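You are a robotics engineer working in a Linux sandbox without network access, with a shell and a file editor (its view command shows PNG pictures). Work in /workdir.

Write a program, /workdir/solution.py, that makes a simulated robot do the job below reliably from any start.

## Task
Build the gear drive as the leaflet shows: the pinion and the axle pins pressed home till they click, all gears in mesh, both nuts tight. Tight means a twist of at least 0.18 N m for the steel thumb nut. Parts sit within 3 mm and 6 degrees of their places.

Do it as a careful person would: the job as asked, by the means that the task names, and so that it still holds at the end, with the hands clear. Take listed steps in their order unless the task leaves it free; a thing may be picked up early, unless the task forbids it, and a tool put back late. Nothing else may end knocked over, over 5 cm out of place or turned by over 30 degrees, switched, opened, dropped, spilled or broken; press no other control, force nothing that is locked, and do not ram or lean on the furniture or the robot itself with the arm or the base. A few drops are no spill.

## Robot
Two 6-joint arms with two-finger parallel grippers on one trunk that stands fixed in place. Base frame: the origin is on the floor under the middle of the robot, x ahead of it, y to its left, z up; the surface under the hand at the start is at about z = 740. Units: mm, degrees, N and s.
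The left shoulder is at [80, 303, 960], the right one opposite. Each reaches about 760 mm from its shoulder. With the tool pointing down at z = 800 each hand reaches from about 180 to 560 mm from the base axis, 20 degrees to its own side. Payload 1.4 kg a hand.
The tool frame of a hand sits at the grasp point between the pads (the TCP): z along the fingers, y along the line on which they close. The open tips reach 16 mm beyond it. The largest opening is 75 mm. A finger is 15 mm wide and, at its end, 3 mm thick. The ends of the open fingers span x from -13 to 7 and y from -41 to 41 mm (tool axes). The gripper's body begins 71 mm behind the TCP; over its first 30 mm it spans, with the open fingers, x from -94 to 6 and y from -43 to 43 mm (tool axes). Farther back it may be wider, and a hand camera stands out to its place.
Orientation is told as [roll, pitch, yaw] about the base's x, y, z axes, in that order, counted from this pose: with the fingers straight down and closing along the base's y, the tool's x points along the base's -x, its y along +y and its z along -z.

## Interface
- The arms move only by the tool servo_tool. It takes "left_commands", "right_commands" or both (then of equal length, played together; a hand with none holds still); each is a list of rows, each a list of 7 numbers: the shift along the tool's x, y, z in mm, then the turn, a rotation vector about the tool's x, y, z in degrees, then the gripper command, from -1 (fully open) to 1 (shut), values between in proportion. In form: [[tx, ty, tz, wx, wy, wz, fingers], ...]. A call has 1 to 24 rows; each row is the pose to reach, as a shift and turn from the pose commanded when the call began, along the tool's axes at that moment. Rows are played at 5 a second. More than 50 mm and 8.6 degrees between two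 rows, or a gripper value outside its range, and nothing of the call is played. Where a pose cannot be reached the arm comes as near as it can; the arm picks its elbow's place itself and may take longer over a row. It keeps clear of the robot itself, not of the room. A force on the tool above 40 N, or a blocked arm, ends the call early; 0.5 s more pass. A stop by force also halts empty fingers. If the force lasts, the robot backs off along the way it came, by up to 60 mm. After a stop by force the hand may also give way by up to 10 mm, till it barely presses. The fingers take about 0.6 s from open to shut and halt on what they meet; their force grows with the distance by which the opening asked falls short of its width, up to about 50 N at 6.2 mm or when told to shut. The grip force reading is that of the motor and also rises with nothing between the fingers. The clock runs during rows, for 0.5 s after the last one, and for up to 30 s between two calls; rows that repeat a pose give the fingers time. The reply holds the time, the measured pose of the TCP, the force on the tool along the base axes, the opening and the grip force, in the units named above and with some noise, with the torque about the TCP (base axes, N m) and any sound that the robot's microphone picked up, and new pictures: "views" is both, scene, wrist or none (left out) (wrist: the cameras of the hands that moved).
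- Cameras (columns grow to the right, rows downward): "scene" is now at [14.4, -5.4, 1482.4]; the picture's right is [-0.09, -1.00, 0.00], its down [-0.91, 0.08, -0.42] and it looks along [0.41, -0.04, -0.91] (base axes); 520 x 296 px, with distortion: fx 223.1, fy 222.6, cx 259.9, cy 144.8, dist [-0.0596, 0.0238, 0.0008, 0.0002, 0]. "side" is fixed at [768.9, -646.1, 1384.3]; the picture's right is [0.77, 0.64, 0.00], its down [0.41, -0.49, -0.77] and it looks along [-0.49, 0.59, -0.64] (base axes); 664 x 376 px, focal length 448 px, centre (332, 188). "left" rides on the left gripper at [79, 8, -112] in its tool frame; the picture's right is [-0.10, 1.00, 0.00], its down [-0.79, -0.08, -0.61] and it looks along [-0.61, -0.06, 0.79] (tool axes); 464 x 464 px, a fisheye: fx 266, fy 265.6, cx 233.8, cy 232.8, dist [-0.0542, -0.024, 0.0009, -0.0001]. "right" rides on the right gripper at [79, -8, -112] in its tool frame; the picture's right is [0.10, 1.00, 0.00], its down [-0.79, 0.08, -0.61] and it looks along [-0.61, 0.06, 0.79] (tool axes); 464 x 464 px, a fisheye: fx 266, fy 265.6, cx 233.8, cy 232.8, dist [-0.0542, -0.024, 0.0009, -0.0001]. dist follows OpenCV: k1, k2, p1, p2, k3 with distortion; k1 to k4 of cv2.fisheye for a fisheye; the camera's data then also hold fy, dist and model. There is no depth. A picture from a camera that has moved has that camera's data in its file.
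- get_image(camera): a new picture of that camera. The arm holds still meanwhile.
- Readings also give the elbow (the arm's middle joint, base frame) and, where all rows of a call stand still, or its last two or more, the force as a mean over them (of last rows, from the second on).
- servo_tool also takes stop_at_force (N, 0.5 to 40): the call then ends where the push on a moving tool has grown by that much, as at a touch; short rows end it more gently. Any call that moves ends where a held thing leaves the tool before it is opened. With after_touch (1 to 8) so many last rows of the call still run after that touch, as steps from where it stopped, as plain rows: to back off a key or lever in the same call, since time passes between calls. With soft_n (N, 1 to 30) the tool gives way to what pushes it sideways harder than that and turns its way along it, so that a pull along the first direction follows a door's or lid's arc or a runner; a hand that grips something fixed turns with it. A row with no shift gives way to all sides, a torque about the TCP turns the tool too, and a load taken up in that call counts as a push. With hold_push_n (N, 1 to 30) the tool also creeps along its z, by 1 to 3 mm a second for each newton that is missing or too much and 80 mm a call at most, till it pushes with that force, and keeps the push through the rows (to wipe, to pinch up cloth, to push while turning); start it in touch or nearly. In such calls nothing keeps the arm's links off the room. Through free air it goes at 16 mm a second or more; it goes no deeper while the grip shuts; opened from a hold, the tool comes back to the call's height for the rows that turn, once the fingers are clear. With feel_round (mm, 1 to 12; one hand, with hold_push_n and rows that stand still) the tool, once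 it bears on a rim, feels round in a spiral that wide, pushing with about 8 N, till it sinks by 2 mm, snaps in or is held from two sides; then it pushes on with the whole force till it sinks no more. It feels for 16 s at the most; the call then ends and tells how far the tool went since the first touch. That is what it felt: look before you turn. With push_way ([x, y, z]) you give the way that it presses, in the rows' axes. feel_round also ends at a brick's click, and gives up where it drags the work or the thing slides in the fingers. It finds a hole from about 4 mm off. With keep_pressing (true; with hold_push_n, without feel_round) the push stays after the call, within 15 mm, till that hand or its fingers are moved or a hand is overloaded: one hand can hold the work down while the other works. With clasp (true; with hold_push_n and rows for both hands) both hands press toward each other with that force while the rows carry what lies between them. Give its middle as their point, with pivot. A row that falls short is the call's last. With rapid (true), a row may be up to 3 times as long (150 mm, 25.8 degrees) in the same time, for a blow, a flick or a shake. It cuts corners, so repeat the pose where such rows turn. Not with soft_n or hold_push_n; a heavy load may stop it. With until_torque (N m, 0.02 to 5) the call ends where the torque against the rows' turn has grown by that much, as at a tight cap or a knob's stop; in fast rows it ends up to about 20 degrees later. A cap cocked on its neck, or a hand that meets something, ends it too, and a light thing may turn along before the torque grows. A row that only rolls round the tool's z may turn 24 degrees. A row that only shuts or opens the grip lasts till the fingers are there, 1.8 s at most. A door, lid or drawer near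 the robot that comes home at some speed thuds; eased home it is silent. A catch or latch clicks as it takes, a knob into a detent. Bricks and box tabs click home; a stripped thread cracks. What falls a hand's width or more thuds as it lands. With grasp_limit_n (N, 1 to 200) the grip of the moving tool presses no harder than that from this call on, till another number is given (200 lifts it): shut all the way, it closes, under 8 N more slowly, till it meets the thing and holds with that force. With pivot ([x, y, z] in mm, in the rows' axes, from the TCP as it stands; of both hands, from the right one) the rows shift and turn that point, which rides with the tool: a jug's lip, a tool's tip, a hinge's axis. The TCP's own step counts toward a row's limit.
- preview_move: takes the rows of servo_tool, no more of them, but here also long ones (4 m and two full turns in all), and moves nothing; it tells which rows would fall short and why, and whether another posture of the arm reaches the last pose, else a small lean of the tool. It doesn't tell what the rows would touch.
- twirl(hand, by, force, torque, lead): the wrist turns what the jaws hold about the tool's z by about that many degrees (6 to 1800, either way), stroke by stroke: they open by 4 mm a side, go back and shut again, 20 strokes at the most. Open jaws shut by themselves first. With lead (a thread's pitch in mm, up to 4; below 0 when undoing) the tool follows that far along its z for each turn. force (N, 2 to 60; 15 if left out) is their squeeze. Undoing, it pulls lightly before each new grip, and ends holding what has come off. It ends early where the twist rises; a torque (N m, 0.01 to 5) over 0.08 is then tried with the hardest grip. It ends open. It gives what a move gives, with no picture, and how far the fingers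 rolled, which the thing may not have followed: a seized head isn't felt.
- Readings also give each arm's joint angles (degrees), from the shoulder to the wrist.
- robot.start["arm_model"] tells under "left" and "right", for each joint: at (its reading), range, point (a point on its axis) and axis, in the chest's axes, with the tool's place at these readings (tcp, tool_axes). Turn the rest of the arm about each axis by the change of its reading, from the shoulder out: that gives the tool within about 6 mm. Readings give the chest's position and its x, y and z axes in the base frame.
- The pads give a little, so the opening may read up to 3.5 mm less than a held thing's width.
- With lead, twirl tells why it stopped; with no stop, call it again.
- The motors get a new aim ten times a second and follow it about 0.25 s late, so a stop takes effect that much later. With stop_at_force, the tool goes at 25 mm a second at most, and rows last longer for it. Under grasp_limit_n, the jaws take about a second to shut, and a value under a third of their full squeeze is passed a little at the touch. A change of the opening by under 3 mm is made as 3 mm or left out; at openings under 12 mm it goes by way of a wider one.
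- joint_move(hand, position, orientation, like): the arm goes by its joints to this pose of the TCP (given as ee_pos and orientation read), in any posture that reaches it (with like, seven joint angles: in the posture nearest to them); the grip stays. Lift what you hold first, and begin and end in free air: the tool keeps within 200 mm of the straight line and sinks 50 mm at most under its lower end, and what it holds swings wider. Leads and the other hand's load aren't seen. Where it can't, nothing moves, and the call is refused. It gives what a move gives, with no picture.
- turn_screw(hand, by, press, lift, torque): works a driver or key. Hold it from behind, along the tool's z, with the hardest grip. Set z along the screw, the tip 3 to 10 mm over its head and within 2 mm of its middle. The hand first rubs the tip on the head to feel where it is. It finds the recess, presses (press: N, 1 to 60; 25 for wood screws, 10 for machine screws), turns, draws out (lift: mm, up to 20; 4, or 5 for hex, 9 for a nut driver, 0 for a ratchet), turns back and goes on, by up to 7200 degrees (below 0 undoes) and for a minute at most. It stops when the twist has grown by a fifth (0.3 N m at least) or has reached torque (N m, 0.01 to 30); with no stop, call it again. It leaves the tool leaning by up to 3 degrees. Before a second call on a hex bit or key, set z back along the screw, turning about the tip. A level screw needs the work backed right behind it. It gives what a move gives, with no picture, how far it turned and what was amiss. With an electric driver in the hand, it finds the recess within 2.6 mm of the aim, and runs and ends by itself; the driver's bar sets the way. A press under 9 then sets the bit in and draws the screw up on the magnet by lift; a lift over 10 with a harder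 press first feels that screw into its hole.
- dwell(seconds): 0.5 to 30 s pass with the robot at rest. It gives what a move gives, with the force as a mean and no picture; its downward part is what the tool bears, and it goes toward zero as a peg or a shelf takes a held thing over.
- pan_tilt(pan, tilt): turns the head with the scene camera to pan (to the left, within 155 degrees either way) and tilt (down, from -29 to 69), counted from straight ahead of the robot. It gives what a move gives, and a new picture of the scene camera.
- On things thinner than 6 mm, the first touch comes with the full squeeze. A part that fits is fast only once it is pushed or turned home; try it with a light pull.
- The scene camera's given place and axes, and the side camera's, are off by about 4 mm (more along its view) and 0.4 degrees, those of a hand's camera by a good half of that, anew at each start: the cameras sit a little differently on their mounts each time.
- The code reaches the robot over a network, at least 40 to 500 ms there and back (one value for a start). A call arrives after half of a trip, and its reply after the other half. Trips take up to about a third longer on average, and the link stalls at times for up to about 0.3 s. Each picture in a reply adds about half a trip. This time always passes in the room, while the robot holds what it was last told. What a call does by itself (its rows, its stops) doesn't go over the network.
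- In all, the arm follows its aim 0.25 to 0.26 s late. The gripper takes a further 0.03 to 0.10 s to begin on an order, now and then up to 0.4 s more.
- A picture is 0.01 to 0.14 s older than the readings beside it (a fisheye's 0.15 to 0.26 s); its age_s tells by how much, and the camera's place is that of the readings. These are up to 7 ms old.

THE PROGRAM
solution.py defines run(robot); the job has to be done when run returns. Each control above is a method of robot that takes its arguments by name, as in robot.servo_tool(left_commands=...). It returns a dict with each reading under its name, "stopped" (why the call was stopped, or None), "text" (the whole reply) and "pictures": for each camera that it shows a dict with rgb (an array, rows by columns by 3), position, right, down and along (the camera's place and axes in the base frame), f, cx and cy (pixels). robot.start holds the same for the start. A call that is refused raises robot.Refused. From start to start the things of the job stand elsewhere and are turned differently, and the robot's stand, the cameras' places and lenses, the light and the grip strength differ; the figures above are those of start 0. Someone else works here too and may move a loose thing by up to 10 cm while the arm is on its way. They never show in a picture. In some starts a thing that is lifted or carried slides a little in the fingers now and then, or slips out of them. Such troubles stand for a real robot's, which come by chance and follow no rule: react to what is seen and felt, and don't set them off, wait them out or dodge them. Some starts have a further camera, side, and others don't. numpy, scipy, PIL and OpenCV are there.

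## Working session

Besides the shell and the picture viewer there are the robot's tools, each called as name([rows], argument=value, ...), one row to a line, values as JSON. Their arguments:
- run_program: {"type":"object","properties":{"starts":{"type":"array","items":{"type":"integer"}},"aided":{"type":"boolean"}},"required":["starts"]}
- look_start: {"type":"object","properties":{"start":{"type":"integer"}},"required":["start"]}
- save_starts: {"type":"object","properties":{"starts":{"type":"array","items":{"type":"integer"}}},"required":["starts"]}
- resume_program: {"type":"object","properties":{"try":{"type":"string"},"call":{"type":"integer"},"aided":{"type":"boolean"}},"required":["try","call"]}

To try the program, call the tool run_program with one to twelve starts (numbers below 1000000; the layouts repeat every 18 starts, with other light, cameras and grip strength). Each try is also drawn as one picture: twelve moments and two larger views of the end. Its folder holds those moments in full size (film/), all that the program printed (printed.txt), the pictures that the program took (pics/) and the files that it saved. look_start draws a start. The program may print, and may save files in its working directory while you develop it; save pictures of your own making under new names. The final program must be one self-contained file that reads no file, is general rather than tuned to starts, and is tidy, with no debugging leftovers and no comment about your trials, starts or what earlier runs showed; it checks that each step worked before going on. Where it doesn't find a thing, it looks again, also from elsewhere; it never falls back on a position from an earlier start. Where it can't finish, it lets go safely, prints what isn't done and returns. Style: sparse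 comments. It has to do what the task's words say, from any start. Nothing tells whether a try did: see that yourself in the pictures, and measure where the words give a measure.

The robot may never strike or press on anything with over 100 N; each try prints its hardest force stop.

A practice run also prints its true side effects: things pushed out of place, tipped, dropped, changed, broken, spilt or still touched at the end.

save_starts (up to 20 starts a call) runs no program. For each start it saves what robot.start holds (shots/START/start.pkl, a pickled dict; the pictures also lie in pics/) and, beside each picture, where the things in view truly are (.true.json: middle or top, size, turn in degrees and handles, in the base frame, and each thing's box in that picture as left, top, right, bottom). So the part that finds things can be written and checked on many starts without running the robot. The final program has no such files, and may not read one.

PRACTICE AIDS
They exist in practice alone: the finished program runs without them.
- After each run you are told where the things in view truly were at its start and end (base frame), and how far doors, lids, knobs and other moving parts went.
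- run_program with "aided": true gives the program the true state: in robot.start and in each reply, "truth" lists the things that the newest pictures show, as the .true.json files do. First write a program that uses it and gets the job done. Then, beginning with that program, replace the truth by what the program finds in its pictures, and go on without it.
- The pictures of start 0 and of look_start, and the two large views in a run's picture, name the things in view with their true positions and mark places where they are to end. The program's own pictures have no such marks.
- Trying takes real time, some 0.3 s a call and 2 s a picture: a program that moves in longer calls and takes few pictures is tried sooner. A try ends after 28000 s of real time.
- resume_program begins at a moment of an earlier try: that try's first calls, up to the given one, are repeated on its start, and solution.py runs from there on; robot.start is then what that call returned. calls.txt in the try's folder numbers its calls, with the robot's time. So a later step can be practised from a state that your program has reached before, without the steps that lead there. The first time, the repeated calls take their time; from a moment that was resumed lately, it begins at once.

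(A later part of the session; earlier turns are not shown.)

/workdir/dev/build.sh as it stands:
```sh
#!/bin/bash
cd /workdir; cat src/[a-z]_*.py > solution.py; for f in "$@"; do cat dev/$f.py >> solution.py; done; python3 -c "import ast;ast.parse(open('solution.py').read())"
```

```bash
cd /workdir && cat src/k_job.py src/f_arm.py
```

```text
# ---------------------------------------------------------------- the job

BAR_TOP = DECK + SLEEVE.height + BAR.height
PRESSES = (10, 15, 20, 25, 30)
SEARCH = [(0, 0), (0, 0), (1.2, 0), (-1.2, 0), (0, 0), (2.4, 0), (-2.4, 0), (0, 1), (0, -1), (3.6, 0), (-3.6, 0),
          (1.4, 1), (-1.4, -1), (1.4, -1), (-1.4, 1), (4.8, 0), (-4.8, 0)]
SNUG, TIGHT = 0.1, 0.31
STRIDE = 360 / 52
MOTOR_SEAT = Seat(frame((RING, 0, DECK)), RING_TOP, 360)


def askew(thing):
    return thing.shape.keyed and abs(heading(thing.pose)) > 2.5


class Builder(Worker):
    """The steps of the leaflet."""

    @property
    def clicked(self):
        """Whether there has been a click since the last part was fetched."""
        return any('snap' in arm.heard for arm in self.arms)

    def push_home(self, arm, seat):
        """Lowers the held part and presses it till it clicks or is down; tells whether it is safe to let go."""
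        def over():
            trace('home', self.foot(arm)[:3, 3] - seat.pose[:3, 3], lean(self.foot(arm)), arm.force, arm.heard)
            return self.height(arm) - seat.pose[2, 3]

        shape, goal = arm.held.shape, self.hand_at(arm, seat, hand_yaw(arm.pose))
        with suppress(Trouble):
            arm.glide(goal, 4)
            if seat.clicks:
                for force in PRESSES:
                    if not self.clicked:
                        arm.press(goal, force)
            elif over() > 1.2:
                for turn in (0, 4, -4, 8, -8, 0) if shape.teeth else (0, 1.5, -1.5, 0):
                    arm.press(seat.pose @ spin(turn / len(shape.feet)) @ inverse(seat.pose) @ goal, 4)
                    if over() < 3:
                        break
        return over() < max(2.5, seat.lift - 11) or self.clicked

    def feel_height(self, arm, seat):
        """Corrects the part's pose in the hand while it stands on the mouth.

        The more aslant it is seen, the more a wrong height has also put it off sideways.
        """
        held, above = arm.held, self.height(arm) - seat.mouth
        if abs(above) > 1.8 and len(held.shape.feet) == 1:
            reach = 1 + lean(FINGERS_DOWN @ held.pose) / 5
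            tips = held.shape.tips if abs(above) > 3 else (0,)
            scan = slips(ahead=np.linspace(-reach, reach, 2 * int(reach) + 1), tips=tips)
            lower, spread = held.pose @ frame(-above * UP), (reach, 0.4, 0.4, 0.3, max(0.6, max(tips) / 2), 1.5)
            held.pose = held.taken = self.sight_held(arm, arm.view(), lower, spread, scan)[0]
            held.felt = True
            trace('felt', above, untwist(inverse(lower) @ held.pose))

    def insert(self, arm, seat):
        """Brings the held part past the mouth, trying spots round the likeliest one, and pushes it down."""
        yaw = self.bring(arm, seat)
        self.check_hold(arm)
        arm.settle(raised(self.hand_at(arm, seat, yaw), seat.lift + 6), 1.2)
        self.check_hold(arm)
        for attempt, aside in enumerate(SEARCH):
            goal = frame(moved(spin(yaw), (*aside, 0))) @ self.hand_at(arm, seat, yaw)
            if attempt or norm(arm.miss(goal)[:2]) > 0.6:
                arm.settle(raised(goal, seat.lift + 6), 0.65)
            for depth in (10, 14):
                arm.glide(raised(goal, seat.lift - depth), 1.4)
                if not 1 < seat.mouth - self.height(arm) < seat.depth:
                    break
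            self.check_hold(arm)
            trace('insert', attempt, self.foot(arm)[:2, 3] - seat.pose[:2, 3], self.height(arm) - seat.mouth, lean(self.foot(arm)), arm.force)
            sunk = seat.mouth - self.height(arm)
            beside = norm(self.foot(arm)[:2, 3] - seat.pose[:2, 3]) > 6 or sunk > seat.deepest
            if self.clicked or sunk > seat.depth and not beside:
                if self.push_home(arm, seat):
                    return
                arm.rest()
            if not beside:
                self.feel_height(arm, seat)
            arm.glide(raised(arm.pose, max(9, seat.mouth + 7 - self.height(arm))), 3, hold=0)
        raise Trouble(f'the {arm.held.shape.name} does not go in')

    def inspect(self, shape, seat, view=None, heights=(0,)):
        """The part as pictures show it on its mate, or None. The first picture is searched at these heights."""
        for scatter in (None, 0, 60):
            if scatter is not None:
                view, heights = self.look_at(seat.pose[:2, 3], None, 150, scatter), np.arange(0, seat.lift + 1, 5)
            if view:
                guesses = [Thing(shape, raised(seat.pose, height), True) for height in heights]
                pose, found = max((self.sight(view, guess, (0.8, 0.8, 2.5, 0.3, 0.3, 3)) for guess in guesses),
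                                  key=lambda pair: pair[1].share)
                trace('inspect', pose[:3, 3] - seat.pose[:3, 3], heading(pose), found.share)
                if found.share > SURE:
                    return Thing(shape, frame(pose[:3, 3], heading(pose) * UP), True)
        return None

    def thread(self, shape, seat, thing):
        """Gets the part down on its mate, taking hold of it again if it is there as thing; gives the arm."""
        if thing is None:
            for arm in self.arms:
                arm.heard = ''
            arm = self.fetch(shape, seat)
            self.insert(arm, seat)
            return arm
        grasp = self.plan(thing, seat)
        if grasp.arm is None:
            raise Trouble(f'the {shape.name} cannot be gripped where it is')
        self.pick(grasp)
        self.push_home(grasp.arm, seat)
        return grasp.arm

    def fallen_on(self, shape, seat):
        """The part, if it has slipped out of the fingers onto its mate."""
        for lost in self.things:
            if lost.lost and norm(lost.pose[:2, 3] - seat.pose[:2, 3]) < 12 and (thing := self.inspect(shape, seat)):
                self.things[self.things.index(lost)] = thing
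                self.wanted[shape.name] -= 1
                return thing
        return None

    def leave(self, arm, seat):
        """Lets go of the part on its mate; gives it as a thing, as it is seen or else as it was felt.

        What neither shows nor has clicked as it should is lost.
        """
        shape, height = arm.held.shape, max(0, self.height(arm) - seat.pose[2, 3])
        felt = Thing(shape, frame(seat.pose[:3, 3] + height * UP, heading(self.foot(arm)) * UP), True)
        self.release(arm)
        thing = self.inspect(shape, seat, self.look(arm), {0, height} if height > 3 else (0,))
        if thing is None and seat.clicks and not self.clicked:
            return self.lose(shape, seat.pose)
        thing = thing or felt
        if height < 1.5 and thing.pose[2, 3] < seat.pose[2, 3] + 4:
            thing.pose[2, 3] = seat.pose[2, 3]
        self.things.append(thing)
        return thing

    def place(self, shape, seat, thing=None):
        """Puts a part on its seat and makes sure that it is home; gives it as a thing."""
        presses = 0
        for _ in range(14):
            try:
                arm = self.thread(shape, seat, thing)
            except Trouble as trouble:
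                trace('TROUBLE', trouble)
                why = trouble
                for arm in self.arms:
                    arm.mishaps.append(arm.pose)
                self.recover()
                if thing in self.things:
                    self.things.remove(thing)
                    self.lose(shape, seat.pose)
                thing = self.fallen_on(shape, seat)
            else:
                presses += 1
                thing, why = self.leave(arm, seat), Trouble(f'the {shape.name} does not go home')
            down = thing and thing.pose[2, 3] < seat.pose[2, 3] + 2.2 and (presses > 2 or not askew(thing))
            if thing and (self.clicked if seat.clicks else down):
                thing.pose[2, 3] = seat.pose[2, 3]
                return thing
        raise why

    def sweep(self, nut):
        """The arm, tilt and yaws of the widest easy stroke round a nut."""
        grip, yaws = NUT.grips[0], np.arange(0, 360, STRIDE)
        best = (-np.inf, None, 0, None)
        for arm in self.arms:
            for tilt in TILTS[1:9]:
                hands = frame(nut.pose[:3, 3]) @ grip.hand(yaws, np.full(len(yaws), tilt))
                costs = self.effort(arm, hands, 16, grip.width + 12, [nut])
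                for count in range(5, 24, 3):
                    means = np.mean([np.roll(costs, k) for k in range(count)], 0)
                    score = 30 * np.log(count) - means.min() - abs(tilt)
                    if score > best[0]:
                        best = (score, arm, tilt, yaws[means.argmin()] - STRIDE * np.arange(count))
        if best[1] is None:
            raise Trouble('no hand can turn the nut')
        return best[1:]

    def wind(self, arm, nut, idle, fewest):
        """Turns the gripped nut on by small steps while it resists; gives the most twist that was felt beyond idle."""
        centre, start, most = frame(nut.pose[:3, 3]), arm.pose, -np.inf
        for step in range(1, 13):
            arm.follow([arm.joints_for(centre @ spin(-3.5 * step) @ inverse(centre) @ start)], hold=3)
            torque = arm.torque[2] + np.cross(arm.pose[:3, 3] - nut.pose[:3, 3], arm.force)[2] / 1000
            trace('wind', step, torque, idle, (arm.aim - arm.motors)[5], arm.force, arm.opening)
            most = max(most, torque - idle)
            if most >= TIGHT or most <= SNUG and step >= fewest:
                break
        return most

    def run_down(self, nut):
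        """Turns a nut stroke by stroke with a light grip till it resists, then tightens it with the full grip."""
        def check_grip():
            if abs(arm.opening - grip.width + 1) > 3:
                raise Trouble('the fingers are not round the nut')

        arm, tilt, yaws = self.sweep(nut)
        grip, idle, resisted = NUT.grips[0], [0.05], False
        trace('sweep', arm.side, tilt, yaws[0], yaws[-1])
        hands, opening = grip.hand(yaws, np.full(len(yaws), tilt)), grip.width + 12
        drops = (yaws[0] - yaws) / 360 * THREAD_PITCH
        self.use(arm)
        start = frame(nut.pose[:3, 3]) @ hands[0]
        self.travel(arm, arm.chain.reach(raised(start, 16))[0], settle=True, opening=opening)
        for stroke in range(int(11 * THREAD_PITCH / drops[-1])):
            seen, found = self.sight(self.look(arm), nut, (0.5, 0.5, 2, 0.2, 0.2, 1))
            if found.share > SURE:
                nut.pose[2, 3] = np.clip(0.6 * nut.pose[2, 3] + 0.4 * (seen[2, 3] - 0.8), BAR_TOP, THREAD_TOP)
            poses = frame(nut.pose[:3, 3]) @ hands
            miss = arm.miss(poses[0])
            if not (norm(miss[:2]) < 2.5 and -3 < miss[2] < 2):
                self.straddle(arm, poses[0], 14, 2)
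            trace('stroke', stroke, nut.pose[2, 3], seen[2, 3], found.share, arm.miss(poses[0]))
            testing = stroke < 3 or resisted or nut.pose[2, 3] < BAR_TOP + 1.5
            arm.rest(opening=0, hold=3, grasp_limit_n=200 if testing else 20)
            check_grip()
            load = self.wind(arm, nut, np.median(idle), 4 if resisted else 1) if testing else 0
            if load >= TIGHT:
                self.let_go(arm, opening, 25)
                return
            if testing and not resisted and load <= SNUG:
                idle.append(np.median(idle) + load)
            resisted = True
            if load <= SNUG:
                ahead = wrapped(yaws - hand_yaw(arm.pose)) < -2
                with suppress(Trouble):
                    arm.follow(arm.chain.reach(raised(poses, -1.5 - drops))[0][ahead], hold=1,
                               grasp_limit_n=20, until_torque=0.15)
                    resisted = False
                check_grip()
            done = np.argmin(abs(wrapped(yaws - hand_yaw(arm.pose))))
            trace('turned', yaws[0] - yaws[done], resisted, arm.torque[2], arm.reply['stopped'])
            nut.pose[2, 3] = max(BAR_TOP, nut.pose[2, 3] - drops[done])
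            arm.rest(opening=opening, hold=3)
            arm.follow(arm.chain.reach(frame(nut.pose[:3, 3]) @ hands)[0][max(done - 1, 0)::-1])
        raise Trouble('the nut does not get tight')

    def true_motor(self):
        """Turns the motor back if it has been dragged round in its ring; gives that motion."""
        motor = next(thing for thing in self.things if thing.shape is MOTOR and thing.fixed)
        self.things.remove(motor)
        motor = self.inspect(MOTOR, MOTOR_SEAT) or motor
        motor.pose[2, 3] = DECK
        self.things.append(motor)
        turned = self.place(MOTOR, MOTOR_SEAT, motor) if askew(motor) else motor
        return turned.pose @ inverse(motor.pose)

    def fit_motor(self):
        self.driver = self.place(MOTOR, MOTOR_SEAT)

    def fit_pinion(self):
        shaft = moved(self.driver.pose, (SHAFT, 0, 0))[:2]
        self.driver = self.place(PINION, Seat(frame((*shaft, DECK + 26)), DECK + 35.5, depth=3.5, clicks=True))
        self.driver.pose = self.true_motor() @ self.driver.pose

    def fit_pin(self, k):
        self.place(PIN, Seat(frame((SOCKETS[k], 0, DECK)), SOCKET_TOP, depth=1.8, deepest=9, clicks=True))

    def fit_spacer(self, k):
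        self.place(SPACERS[k], Seat(frame((SOCKETS[k], 0, SOCKET_TOP)), DECK + PIN.height))

    def fit_gear(self, k):
        turn = -wrapped(heading(self.driver.pose) - 180, 36) * 10 / 26
        pose = frame((SOCKETS[k], 0, SOCKET_TOP + SPACERS[k].height), turn * UP)
        self.driver = self.place(GEARS[k], Seat(pose, DECK + PIN.height, 360 / 26))
        if GEARS[k] is GEARS[-1]:
            self.true_motor()

    def fit_sleeve(self, k):
        self.place(SLEEVE, Seat(frame((STUDS[k], 0, DECK)), STUD_TOP))

    def fit_bar(self):
        self.place(BAR, Seat(frame((0, 0, BAR_TOP - BAR.height)), STUD_TOP, 360))

    def fit_nut(self, k):
        nut = self.place(NUT, Seat(frame((STUDS[k], 0, THREAD_TOP)), STUD_TOP))
        nut.pose[:2, 3] = STUDS[k], 0
        for attempt in range(5):
            try:
                self.run_down(nut)
                break
            except Trouble:
                trace('TROUBLE', traceback.format_exc().splitlines()[-1])
                if attempt == 4:
                    raise
                self.recover()
        if nut.pose[2, 3] > BAR_TOP + 3:
            raise Trouble('the nut has jammed above the bar')

    def steps(self):
        return ([('the motor', self.fit_motor), ('the pinion', self.fit_pinion)]
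                + [(f'axle pin {k + 1}', partial(self.fit_pin, k)) for k in range(3)]
                + [(f'the {SPACERS[k].name}', partial(self.fit_spacer, k)) for k in range(3)]
                + [(f'the {GEARS[k].name}', partial(self.fit_gear, k)) for k in range(3)]
                + [(f'sleeve {k + 1}', partial(self.fit_sleeve, k)) for k in range(2)]
                + [('the bridge bar', self.fit_bar)]
                + [(f'thumb nut {k + 1}', partial(self.fit_nut, k)) for k in range(2)])


# ---------------------------------------------------------------- moving an arm

RUN_UP = np.array([0.7, 1.0, 1.0, 1.3, 1.3, 1.3])
STIFFNESS = np.radians([80, 80, 80, 15, 10, 10])
FRICTION_PER_LOAD = np.array([0, 0.1, 0, 0, 0, 0])
WIND_UP = np.array([0.09, 0.06, 0.02, 0.10, 0.16, 0.17])


class Arm:
    """Moves a hand by its joints, allowing for their friction."""

    def __init__(self, robot, side):
        self.robot, self.side = robot, side
        self.chain = Chain(robot.start['arm_model'][side], np.array(robot.start['chest position']))
        self.heard = ''
        self.take(robot.start)
        self.grip = -1.0
        self.lags = np.array([[-0.55, -0.55, -0.55, -0.7, -0.85, -0.7], [0.55, 0.4, 0.5, 0.9, 0.85, 0.7]])
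        self.mount = inverse(self.chain.read(self.joints)) @ View(robot.start['pictures'][side]).pose
        self.mount_cov = np.diag([2, 2, 2.5, 0.2, 0.2, 0.2]) ** 2
        self.held = None
        self.mishaps = []

    @property
    def pose(self):
        return self.chain.pose(self.joints)

    def take(self, reply, aim=None):
        """Reads a reply. The links trail the motors by a part of what the motors trail their aim."""
        def value(name):
            return np.array(reply[f'{self.side}_{name}'], float)

        turn = Rotation.from_euler('xyz', value('orientation'), degrees=True).as_rotvec(degrees=True)
        reading = frame(value('ee_pos'), turn) @ FINGERS_DOWN
        self.motors = self.chain.solve(reading, value('joint angles')[self.chain.turning], true=False)[0]
        self.aim = self.motors if aim is None else np.array(aim, float)
        self.joints = self.motors - WIND_UP * (self.aim - self.motors)
        self.joints[0] -= 0.14 * np.tanh((self.aim - self.motors)[0] / 0.2)
        self.opening = float(value('opening'))
        force = value('mean force' if f'{self.side}_mean force' in reply else 'ft_force')
        self.force = self.chain.stand[:3, :3] @ force
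        self.torque = self.chain.stand[:3, :3] @ value('torque')
        self.reply = reply
        self.heard += str(reply.get('heard', ''))

    def jump(self, joints):
        """A move by the joints, after which the commanded pose is known again."""
        pose = self.chain.read(joints)
        like = np.zeros(7)
        like[self.chain.turning] = joints
        angles = Rotation.from_matrix((pose @ FINGERS_DOWN)[:3, :3]).as_euler('xyz', degrees=True)
        with suppress(self.robot.Refused):
            self.take(self.robot.joint_move(hand=self.side, position=pose[:3, 3].tolist(),
                                            orientation=angles.tolist(), like=like.tolist()), joints)

    def play(self, commands, opening=None, hold=2, **options):
        """Commands these joints, a row each; long steps are divided."""
        if opening is not None:
            self.grip = float(np.clip(1 - opening / 37.5, -1, 1))
        low, high = self.chain.limits.T
        path = [self.aim]
        for goal in np.clip(np.reshape(commands, (-1, 6)), low + 0.5, high - 0.5):
            poses = self.chain.read(np.linspace(path[-1], goal, 9))
            steps = 8 * untwist(inverse(poses[:-1]) @ poses[1:])
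            count = int(np.r_[norm(steps[:, :3]) / 42, norm(steps[:, 3:]) / 7.5, abs(goal - path[-1]) / 9].max()) + 1
            path += list(np.linspace(path[-1], goal, count + 1)[1:])
        path = path[1:] + [path[-1]] * hold
        end = self.chain.pose(path[-1])
        for part in np.array_split(path, -(-len(path) // 24)):
            rows = untwist(inverse(self.chain.read(self.aim)) @ self.chain.read(part))
            commands = {f'{self.side}_commands': np.c_[rows, np.full(len(rows), self.grip)].tolist()}
            try:
                self.take(self.robot.servo_tool(**commands, **options), part[-1])
            except self.robot.Refused as refusal:
                raise Trouble(f'a move of the {self.side} arm was refused: {refusal}') from refusal
            remarks = [key for key in self.reply if 'out of reach' in key]
            if self.reply['stopped'] or remarks:
                why = self.reply['stopped'] or remarks[0]
                self.mishaps.append(end)
                self.take(self.reply)
                self.jump(self.motors)
                raise Trouble(f'the {self.side} arm was stopped: {why}')

    def lag(self, joints, ways):
        """How far the aims must lead the joints to keep them moving these ways."""
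        return (np.where(ways > 0, self.lags[1], self.lags[0])
                + ways * FRICTION_PER_LOAD * abs(self.chain.loads(joints)))

    def follow(self, path, learn=False, **options):
        """Leads each joint along the path by its lag; a joint that is to rest is led by less."""
        path = np.reshape(path, (-1, 6))
        steps = np.diff(np.vstack([self.joints, path]), axis=0)
        idle = abs(path - self.joints).max(0) < 0.2
        ways, commands = np.where(self.aim > self.joints, 1, -1), []
        for joints, step in zip(path, steps):
            ways = np.where(idle | (abs(step) < 0.01), ways, np.sign(step))
            lag = self.lag(joints, ways)
            commands.append(np.where(idle, self.joints + 0.55 * lag, joints + lag))
        self.play(commands, **options)
        if learn:
            for i in np.flatnonzero(~idle):
                self.lags[int(ways[i] > 0), i] += 0.5 * np.clip(path[-1, i] - self.joints[i], -0.5, 0.5)

    def rest(self, **options):
        self.follow([self.joints], **options)

    def straight(self, goal, pace):
        """Joints along a straight line to a pose, slower toward its end."""
        start = self.pose
        shift = goal[:3, 3] - start[:3, 3]
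        turn = untwist(goal @ inverse(start))[3:]
        length = max(norm(shift), 4 * norm(turn), 1)
        left = [0.0]
        while left[-1] < length:
            left.append(left[-1] + min(pace, 1.2 + 0.3 * left[-1]))
        shares = 1 - np.array(left[-2::-1]) / left[-1]
        poses = frame(turn=np.outer(shares, turn)) @ start
        poses[:, :3, 3] = start[:3, 3] + np.outer(shares, shift)
        path, solved = self.chain.solve(poses, self.joints)
        if not solved.all():
            raise Trouble(f'the {self.side} arm cannot follow a straight line there')
        return path

    def glide(self, goal, pace=8, **options):
        self.follow(self.straight(goal, pace), **options)

    def sinking(self, joints):
        """How the joints turn while the hand sinks by a millimetre."""
        return np.linalg.solve(self.chain.jacobian(joints), [0, 0, -1, 0, 0, 0])

    def run_up(self, joints):
        """A short, slow path to these joints that loads them the way a descent will."""
        sink = self.sinking(joints)
        ways = np.where(abs(sink) > 0.015, np.sign(sink), np.where(self.aim > self.joints, 1, -1))
        back = ways * np.maximum(RUN_UP, 8 * abs(sink))
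        return joints - np.outer([1, *np.linspace(1, 0, 8)], back)

    def joints_for(self, goal):
        joints, solved = self.chain.solve(goal, self.joints)
        if not solved:
            raise Trouble(f'the {self.side} arm does not reach there')
        return joints

    def miss(self, goal):
        """How far the held part's foot, or else the pads, are from where they should be."""
        points = moved(self.held.pose, self.held.shape.feet) if self.held else [PAD]
        misses = moved(goal, points) - moved(self.pose, points)
        return misses[norm(misses[:, :2]).argmax()]

    def settle(self, goal, tolerance, **options):
        """Runs up to a pose till the hand is within tolerance of it sideways."""
        for attempt in range(4):
            self.follow(self.run_up(self.joints_for(goal)), learn=True, hold=1, **options)
            if norm(self.miss(goal)[:2]) < tolerance * (1 + attempt / 3):
                break

    def press(self, goal, force):
        """Aims each joint beyond the pose by as much as a push straight down takes of it."""
        joints = self.joints_for(goal)
        jacobian = self.chain.jacobian(joints)
        push = -force * UP
        torques = (push @ np.degrees(jacobian[:3]) + np.cross(goal[:3, :3] @ PAD, push) @ jacobian[3:]) / 1000
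        lead = self.lag(joints, np.sign(torques)) * np.minimum(1, abs(torques) / 0.3)
        self.play(np.linspace(self.aim, joints + lead + torques / STIFFNESS * (1 + WIND_UP), 5)[1:], hold=3)

    def misgiving(self, poses):
        """How like each pose is to those in which something has gone wrong."""
        likeness = np.zeros(len(poses))
        for pose in self.mishaps:
            turn = norm(untwist(inverse(pose) @ poses)[:, 3:])
            likeness += np.exp(-(norm(poses[:, :2, 3] - pose[:2, 3]) / 70) ** 2 - (turn / 20) ** 2)
        return likeness

    def view(self):
        """The hand camera's picture. It is older than the readings, so it counts only if the arm was at rest."""
        for _ in range(0 if self.side in self.reply.get('pictures', {}) else 4):
            before = self.pose
            self.play([self.aim], hold=0, views='wrist')
            if norm(untwist(inverse(before) @ self.pose) * (1, 1, 1, 3, 3, 3)) < 1.2:
                break
        view = View(self.reply['pictures'][self.side])
        self.chain.loosen(self.joints)
        view.pose, view.mount, view.opening = self.pose @ self.mount, self.mount, self.opening
        view.on_robot = inverse(self.chain.base) @ view.pose
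        if self.held:
            view.held = [(self.held.pose, self.held.shape.cylinders)]
        view.balance(MAT)
        return view

    def fit_mount(self, view):
        """Finds the camera's place on the hand from the open fingers."""
        view.mount = None
        edges = finger_edges(self.opening)
        starts = np.pad(grid(*3 * [(0, -2, 2)]), ((0, 0), (0, 3))) * np.sqrt(np.diag(self.mount_cov))
        found = max((fit(view, lambda eye, coarse: edges, lambda values: inverse(self.mount @ twist(values)),
                         self.mount_cov, start, reach=8) for start in starts), key=lambda found: found.share)
        if found.share > 0.5:
            self.mount, self.mount_cov = self.mount @ twist(found.values), found.cov
        view.pose, view.mount = self.pose @ self.mount, self.mount
        return found.share > 0.5
```

```bash
cd /workdir && head -c 1500 runs/044_start120/calls.txt; echo; wc runs/044_start120/calls.txt; ls runs/044_start120/pics | head -12; cat dev/wrap.py; cat dev/x6.py; cat dev/lib.py; cat dev/res.sh
```

```text
1 1.0 s joint_move
2 2.1 s joint_move
3 3.5 s pan_tilt
4 5.2 s servo_tool
5 6.1 s joint_move
6 9.5 s servo_tool
7 12.7 s servo_tool
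8 13.6 s servo_tool
9 16.2 s servo_tool
10 17.0 s servo_tool
11 21.4 s servo_tool
12 22.2 s servo_tool
13 27.0 s servo_tool
14 27.9 s servo_tool
15 31.9 s servo_tool
16 35.5 s servo_tool
17 36.4 s servo_tool
18 40.6 s servo_tool
19 41.5 s servo_tool
20 46.0 s servo_tool
21 50.3 s servo_tool
22 51.1 s servo_tool
23 55.8 s servo_tool
24 56.6 s servo_tool
25 60.2 s servo_tool
26 63.5 s servo_tool
27 64.4 s servo_tool
28 67.8 s servo_tool
29 68.7 s servo_tool
30 71.2 s servo_tool
31 72.1 s servo_tool
32 74.7 s servo_tool
33 75.5 s servo_tool
34 79.7 s servo_tool
35 80.6 s joint_move
36 85.7 s servo_tool
37 86.6 s servo_tool
38 89.3 s servo_tool
39 90.2 s servo_tool
40 94.9 s servo_tool
41 95.8 s servo_tool
42 101.5 s servo_tool
43 102.4 s servo_tool
44 106.7 s servo_tool
45 110.9 s servo_tool
46 115.0 s servo_tool
47 115.8 s servo_tool
48 121.1 s servo_tool
49 121.9 s servo_tool
50 126.0 s servo_tool
51 129.7 s servo_tool
52 130.6 s servo_tool
53 135.9 s servo_tool
54 140.8 s servo_tool
55 141.7 s servo_tool
56 146.8 s servo_tool
57 147.6 s servo_tool
58 151.1 s servo_tool
59 151.9 s servo_tool
60 154.5 s servo_tool
61 155.4 s servo_tool
62 158.4 s servo_tool
63 159.2 s servo_tool
64 167.2 s servo_tool
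65 168.1 s servo_tool
66 169.5 s servo_tool
67 172.7 s servo_tool
68 173.6 s servo_tool
69 178.3 s servo_tool
70 179.8 s servo_tool
71 180.6 s servo_t
 1327  5308 31611 runs/044_start120/calls.txt
000_left.json
000_left.png
000_right.json
000_right.png
000_scene.json
000_scene.png
000_side.json
000_side.png
003_scene.json
003_scene.png
009_left.json
009_left.png


# ---- dev wrapper
import pickle, time, traceback
np.set_printoptions(suppress=True, precision=2, linewidth=190)
CALLS, VIEWS, FITS, DROP, DROP_W = [], [], [], [], [0]
import builtins
_log = open('log.txt', 'w')
def note(*a): builtins.print(*a, file=_log, flush=True)
def print(*a): note(*a); builtins.print(*a)
class Spy:
    def __init__(s, robot): s.robot = robot; s.start = robot.start; s.Refused = robot.Refused; s.n = 0; s.t = 0
    def __getattr__(s, name):
        if name.startswith('__') or name == 'robot': raise AttributeError(name)
        def f(**kw):
            key = [k for k in kw if k.endswith('_commands')]
            if DROP and name == 'servo_tool' and len(kw[key[0]]) > 8 and kw[key[0]][0][6] == 1:
                rows = np.array(kw[key[0]]); k = int(DROP.pop() * len(rows)); rows = rows[:k + 2]; rows[k:, 6] = 0 if DROP_W[0] < 30 else -1
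                s.robot.servo_tool(**{key[0]: rows.tolist()}); s.n += 1; CALLS.append(CALLS[-1])
                r = dict(s.robot.servo_tool(**{key[0]: [[0] * 6 + [1]] * 4}), stopped='practice drop')
            else: r = getattr(s.robot, name)(**kw)
            s.n += 1; s.t = r.get('time_s', s.t)
            CALLS.append((s.n, name, kw, {k: v for k, v in r.items() if k not in ('pictures', 'text')}))
            for k, v in r.items():
                if k not in s.start and 'mean force' not in k and 'joints allow' not in k and k != 'truth' and 'stops so far' not in k: note(f'   [{s.n}] {k}: {v}')
            return r
        return f
    def __getstate__(s): return {'n': s.n, 't': s.t}
    def __setstate__(s, d): s.__dict__.update(d)
_view = Arm.view
def view_(arm):
    v = _view(arm); v.n = len(VIEWS)
    VIEWS.append(dict(side=arm.side, joints=arm.joints.copy(), aim=arm.aim.copy(), opening=arm.opening, pic=arm.reply['pictures'][arm.side], prior=v.pose.copy(), view=v, call=arm.robot.n, cov=arm.chain.doubt(arm.joints, arm.mount)[1], truth=arm.reply.get('truth')))
    if len(VIEWS) > 3: shrink(VIEWS[-4])
    return v
def shrink(d):
    v = d.pop('view', None)
    if v is None: return
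    d.update(pose=v.pose, mount=v.mount, held=v.held, gain=v.rgb.mean((0, 1)) / d['pic']['rgb'].mean((0, 1)))
    _bin.write(np.ascontiguousarray(d['pic']['rgb'], np.uint8).tobytes()); _bin.flush(); d['pic'] = dict(d['pic'], rgb=None)
_bin = open('views.bin', 'wb')
Arm.view = view_
_fit = fit
def fit(view, model, place, cov, *a, **kw):
    import sys
    f = _fit(view, model, place, cov, *a, **kw); M = place(f.values); who = sys._getframe(1)
    name = getattr(getattr(who.f_locals.get('thing'), 'shape', None), 'name', '')
    FITS.append(dict(n=getattr(view, 'n', -1), who=who.f_code.co_name, name=name, px=np.float16(view.pixels(moved(M, f.edges[:, :3]))), hits=f.hits, M=M, values=f.values, cov=f.cov, prior=cov))
    note(f'     fit v{FITS[-1]["n"]} {who.f_code.co_name} {name} {f.hits.sum()}/{len(f.hits)} {f.values} sd {np.sqrt(np.diag(f.cov))}')
    return f
def dump(bench=None):
    for d in VIEWS: shrink(d)
    arms = {a.side: dict(a.chain.__dict__, mount=a.mount, lags=a.lags) for a in bench.arms} if bench else None
    pickle.dump(dict(calls=CALLS, views=VIEWS, fits=FITS, arms=arms), open('log.pkl', 'wb'))
def trace(*a): note('  ', f"[{len(CALLS)}]", *[np.round(x, 2) if isinstance(x, (float, np.floating)) else x for x in a])
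def save(b, name='state'):
    pickle.dump(dict(n=b.robot.n, things=[((PARTS + [HOLDER, STAND, RESTS]).index(t.shape), t.pose, t.fixed, t.lost, t.astray) for t in b.things], wanted=b.wanted, driver=getattr(b, 'driver', b.plate).pose,
        arms=[dict(chain=a.chain.__dict__, **{k: getattr(a, k) for k in ('mount', 'mount_cov', 'lags', 'aim', 'grip')}) for a in b.arms]), open(name + '.pkl', 'wb'))
def restore(robot, D):
    S = PARTS + [HOLDER, STAND, RESTS]
    robot.start = dict(robot.start, pictures={s: dict(rgb=np.zeros((4, 4, 3)), f=1, cx=0, cy=0, right=(1, 0, 0), down=(0, 1, 0), along=(0, 0, 1), position=(0, 0, 0)) for s in ('left', 'right')})
    b = Builder(robot)
    b.things = [Thing(S[n], *r) for n, *r in D['things']]; b.wanted = D['wanted']; b.driver = Thing(None, D['driver'])
    for a, d in zip(b.arms, D['arms']):
        a.chain.__dict__.update(d.pop('chain')); a.__dict__.update(d); a.take(robot.start, a.aim)
    return b
def run(robot):
    robot = Spy(robot); b = Builder(robot); name = 'prepare'
    try:
        b.prepare(); note([(t.shape.name, t.pose[:2, 3].round().tolist()) for t in b.things])
        for k, (name, step) in enumerate(b.steps()):
            note('STEP', name, robot.t, robot.n); save(b, f'state{k}'); step()
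        b.recover()
    except Trouble as e: print(name, e); note(traceback.format_exc())
    finally:
        import resource; note('rss', resource.getrusage(resource.RUSAGE_SELF).ru_maxrss // 1024); dump(b)
import glob,pickle,time,json,sys
for f in sorted(glob.glob('/workdir/src/[a-z]_*.py')): exec(compile(open(f).read(),f,'exec'))
np.set_printoptions(suppress=True,precision=2,linewidth=170)
def tile(ims,cols,out='/workdir/v/a.png'):
    h=max(i.shape[0] for i in ims); w=max(i.shape[1] for i in ims)
    ims=[np.pad(i,((0,h-i.shape[0]),(0,w-i.shape[1]),(0,0))) for i in ims]
    while len(ims)%cols: ims.append(np.zeros_like(ims[0]))
    cv2.imwrite(out,np.vstack([np.hstack(ims[i:i+cols]) for i in range(0,len(ims),cols)]))
def overlay(rgb,sets,size=310,text='',box=None,flip=True,gamma=.8):
    """sets: list of (pixels, bgr)"""
    if box is None:
        P=np.vstack([p for p,c in sets]); lo,hi=P.min(0),P.max(0); c=(lo+hi)/2; h=max((hi-lo).max()/2+10,22)
    else: c,h=np.array(box[:2],float),box[2]
    k=size/(2*h)*(-1 if flip else 1); A=np.array([[k,0,size/2-k*c[0]],[0,k,size/2-k*c[1]]])
    im=cv2.warpAffine((255*(np.clip(rgb,0,255)/255.)**gamma).astype(np.uint8)[:,:,::-1].copy(),A,(size,size),flags=cv2.INTER_CUBIC)
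    for p,col in sets:
        for u,v in p*k+A[:,2]:
            if abs(u)<3000 and abs(v)<3000: cv2.circle(im,(int(round(u*8)),int(round(v*8))),6,col,-1,cv2.LINE_AA,3)
    cv2.putText(im,text,(3,14),0,.45,(255,255,0),1,cv2.LINE_AA); return im
def truth(s):
    T={}
    for f in glob.glob(f'/workdir/shots/{s%18}/pics/*.true.json'):
        for t in json.load(open(f))['things']: T[(t['name'],tuple(t['centre']))]=t
    return list(T.values())
def plate_of(s):
    b=[t for t in truth(s) if 'bar' in t['name']][0]['centre']; return frame((b[0]+120,b[1],749),(0,0,-90))
def load(run):
    f=glob.glob(f"/workdir/runs/{run.rstrip(chr(47))}{(chr(42),str())[run[-1]==chr(47)]}/log.pkl")[0]; L=pickle.load(open(f,'rb'))
    if L['views'] and L['views'][0]['pic']['rgb'] is None:
        M=np.memmap(f.replace('log.pkl','views.bin'),np.uint8,'r').reshape(-1,464,464,3)
        for d,m in zip(L['views'],M): d['pic']['rgb']=m
    return L
def mkview(d):
    v=View(d['pic']); v.rgb=v.rgb*d['gain'].astype(np.float32); v.pose=d['pose']; v.mount=d['mount']; v.opening=d['opening']; v.held=d['held']; return v
def chain_of(L,side):
    c=Chain.__new__(Chain); c.__dict__.update(L['arms'][side]); return c
RUNS=[('011',15),('009_start1',1),('010_start0',0),('010_start8',8),('010_start13',13),('010_start16',16)]
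def plot(sets,title='',size=(260,260),line=False):
    """sets: (x,y,bgr)"""
    im=np.full((size[1],size[0],3),255,np.uint8); X=np.concatenate([s[0] for s in sets]); Y=np.concatenate([s[1] for s in sets]); lo=np.array([X.min(),Y.min()]); hi=np.array([X.max(),Y.max()])+1e-6
    for x,y,c in sets:
        P=((np.c_[x,y]-lo)/(hi-lo)*(size[0]-50,40-size[1])+(42,size[1]-20)).astype(np.int32)
        for p in P: cv2.circle(im,tuple(p.tolist()),2,c,-1,cv2.LINE_AA)
        if line: cv2.polylines(im,[P],False,c,1,cv2.LINE_AA)
    for t,p in((title,(60,12)),(f'{hi[1]:.2f}',(0,22)),(f'{(hi[1]+lo[1])/2:.2f}',(0,size[1]//2)),(f'{lo[1]:.2f}',(0,size[1]-20)),(f'{lo[0]:.2f}',(35,size[1]-4)),(f'{hi[0]:.2f}',(size[0]-42,size[1]-4))): cv2.putText(im,t,p,0,.4,(0,0,0),1,cv2.LINE_AA)
    return cv2.rectangle(im,(0,0),(size[0]-1,size[1]-1),(150,150,150))
COL=[(0,0,220),(0,150,0),(220,0,0),(0,160,220),(160,0,160),(160,160,0),(0,0,0),(120,120,120)]
NAMES={'motor':'red gear motor','pinion':'white pinion','sleeve':'black sleeve','thumb nut':'steel thumb nut'}
def true_poses(s,shape):
    P=inverse(plate_of(s)); out=[]
    for t in truth(s):
        if t['name']==NAMES.get(shape.name,shape.name):
            c=moved(P,t['centre']); p=frame((c[0],c[1],BAR.rest*(shape is BAR)),(0,0,t['yaw']+90)); out.append(p@frame((-11.5,0,0)) if shape is MOTOR else p)
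    return out
def old(d): v=mkview(d); v.pose=frame((0,0,1.6))@v.pose; return v
def bench():
    b=Bench.__new__(Bench); b.plate=Thing(Plate(),np.eye(4),True); b.things=[]; b.wanted=dict(KIT); b.random=np.random.default_rng(0); return b
def replay(run,k):
    """a Builder with the state before step k, and a function that sets its arms to a call"""
    D=pickle.load(open(f'/workdir/runs/{run}state{k}.pkl','rb')); L=load(run); s=int(run.split('start')[1][:-1])
    st=pickle.load(open(f'/workdir/shots/{s%18}/start.pkl','rb')); b=Builder(type('R',(),dict(start=st))); S=PARTS+[HOLDER,STAND,RESTS]
    b.things=[Thing(S[n],*r) for n,*r in D['things']]; b.wanted=D['wanted']; b.driver=Thing(None,D['driver'])
    for a,d in zip(b.arms,D['arms']): a.chain.__dict__.update(d.pop('chain')); a.__dict__.update(d)
    def at(c):
        n,name,kw,r=L['calls'][c-1]; a=b.arms[0 if 'left_commands' in kw or kw.get('hand')=='left' else 1]; a.take(r); return a
    return b,at,L
#!/bin/bash
# res.sh statefile experiment : builds a solution that starts from a saved state
cd /workdir; dev/build.sh wrap; python3 -c "
import base64,zlib;print('import base64,zlib\nSTATE=pickle.loads(zlib.decompress(base64.b64decode(%r)))'%base64.b64encode(zlib.compress(open('$1','rb').read())))" >> solution.py; cat dev/$2.py >> solution.py
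```

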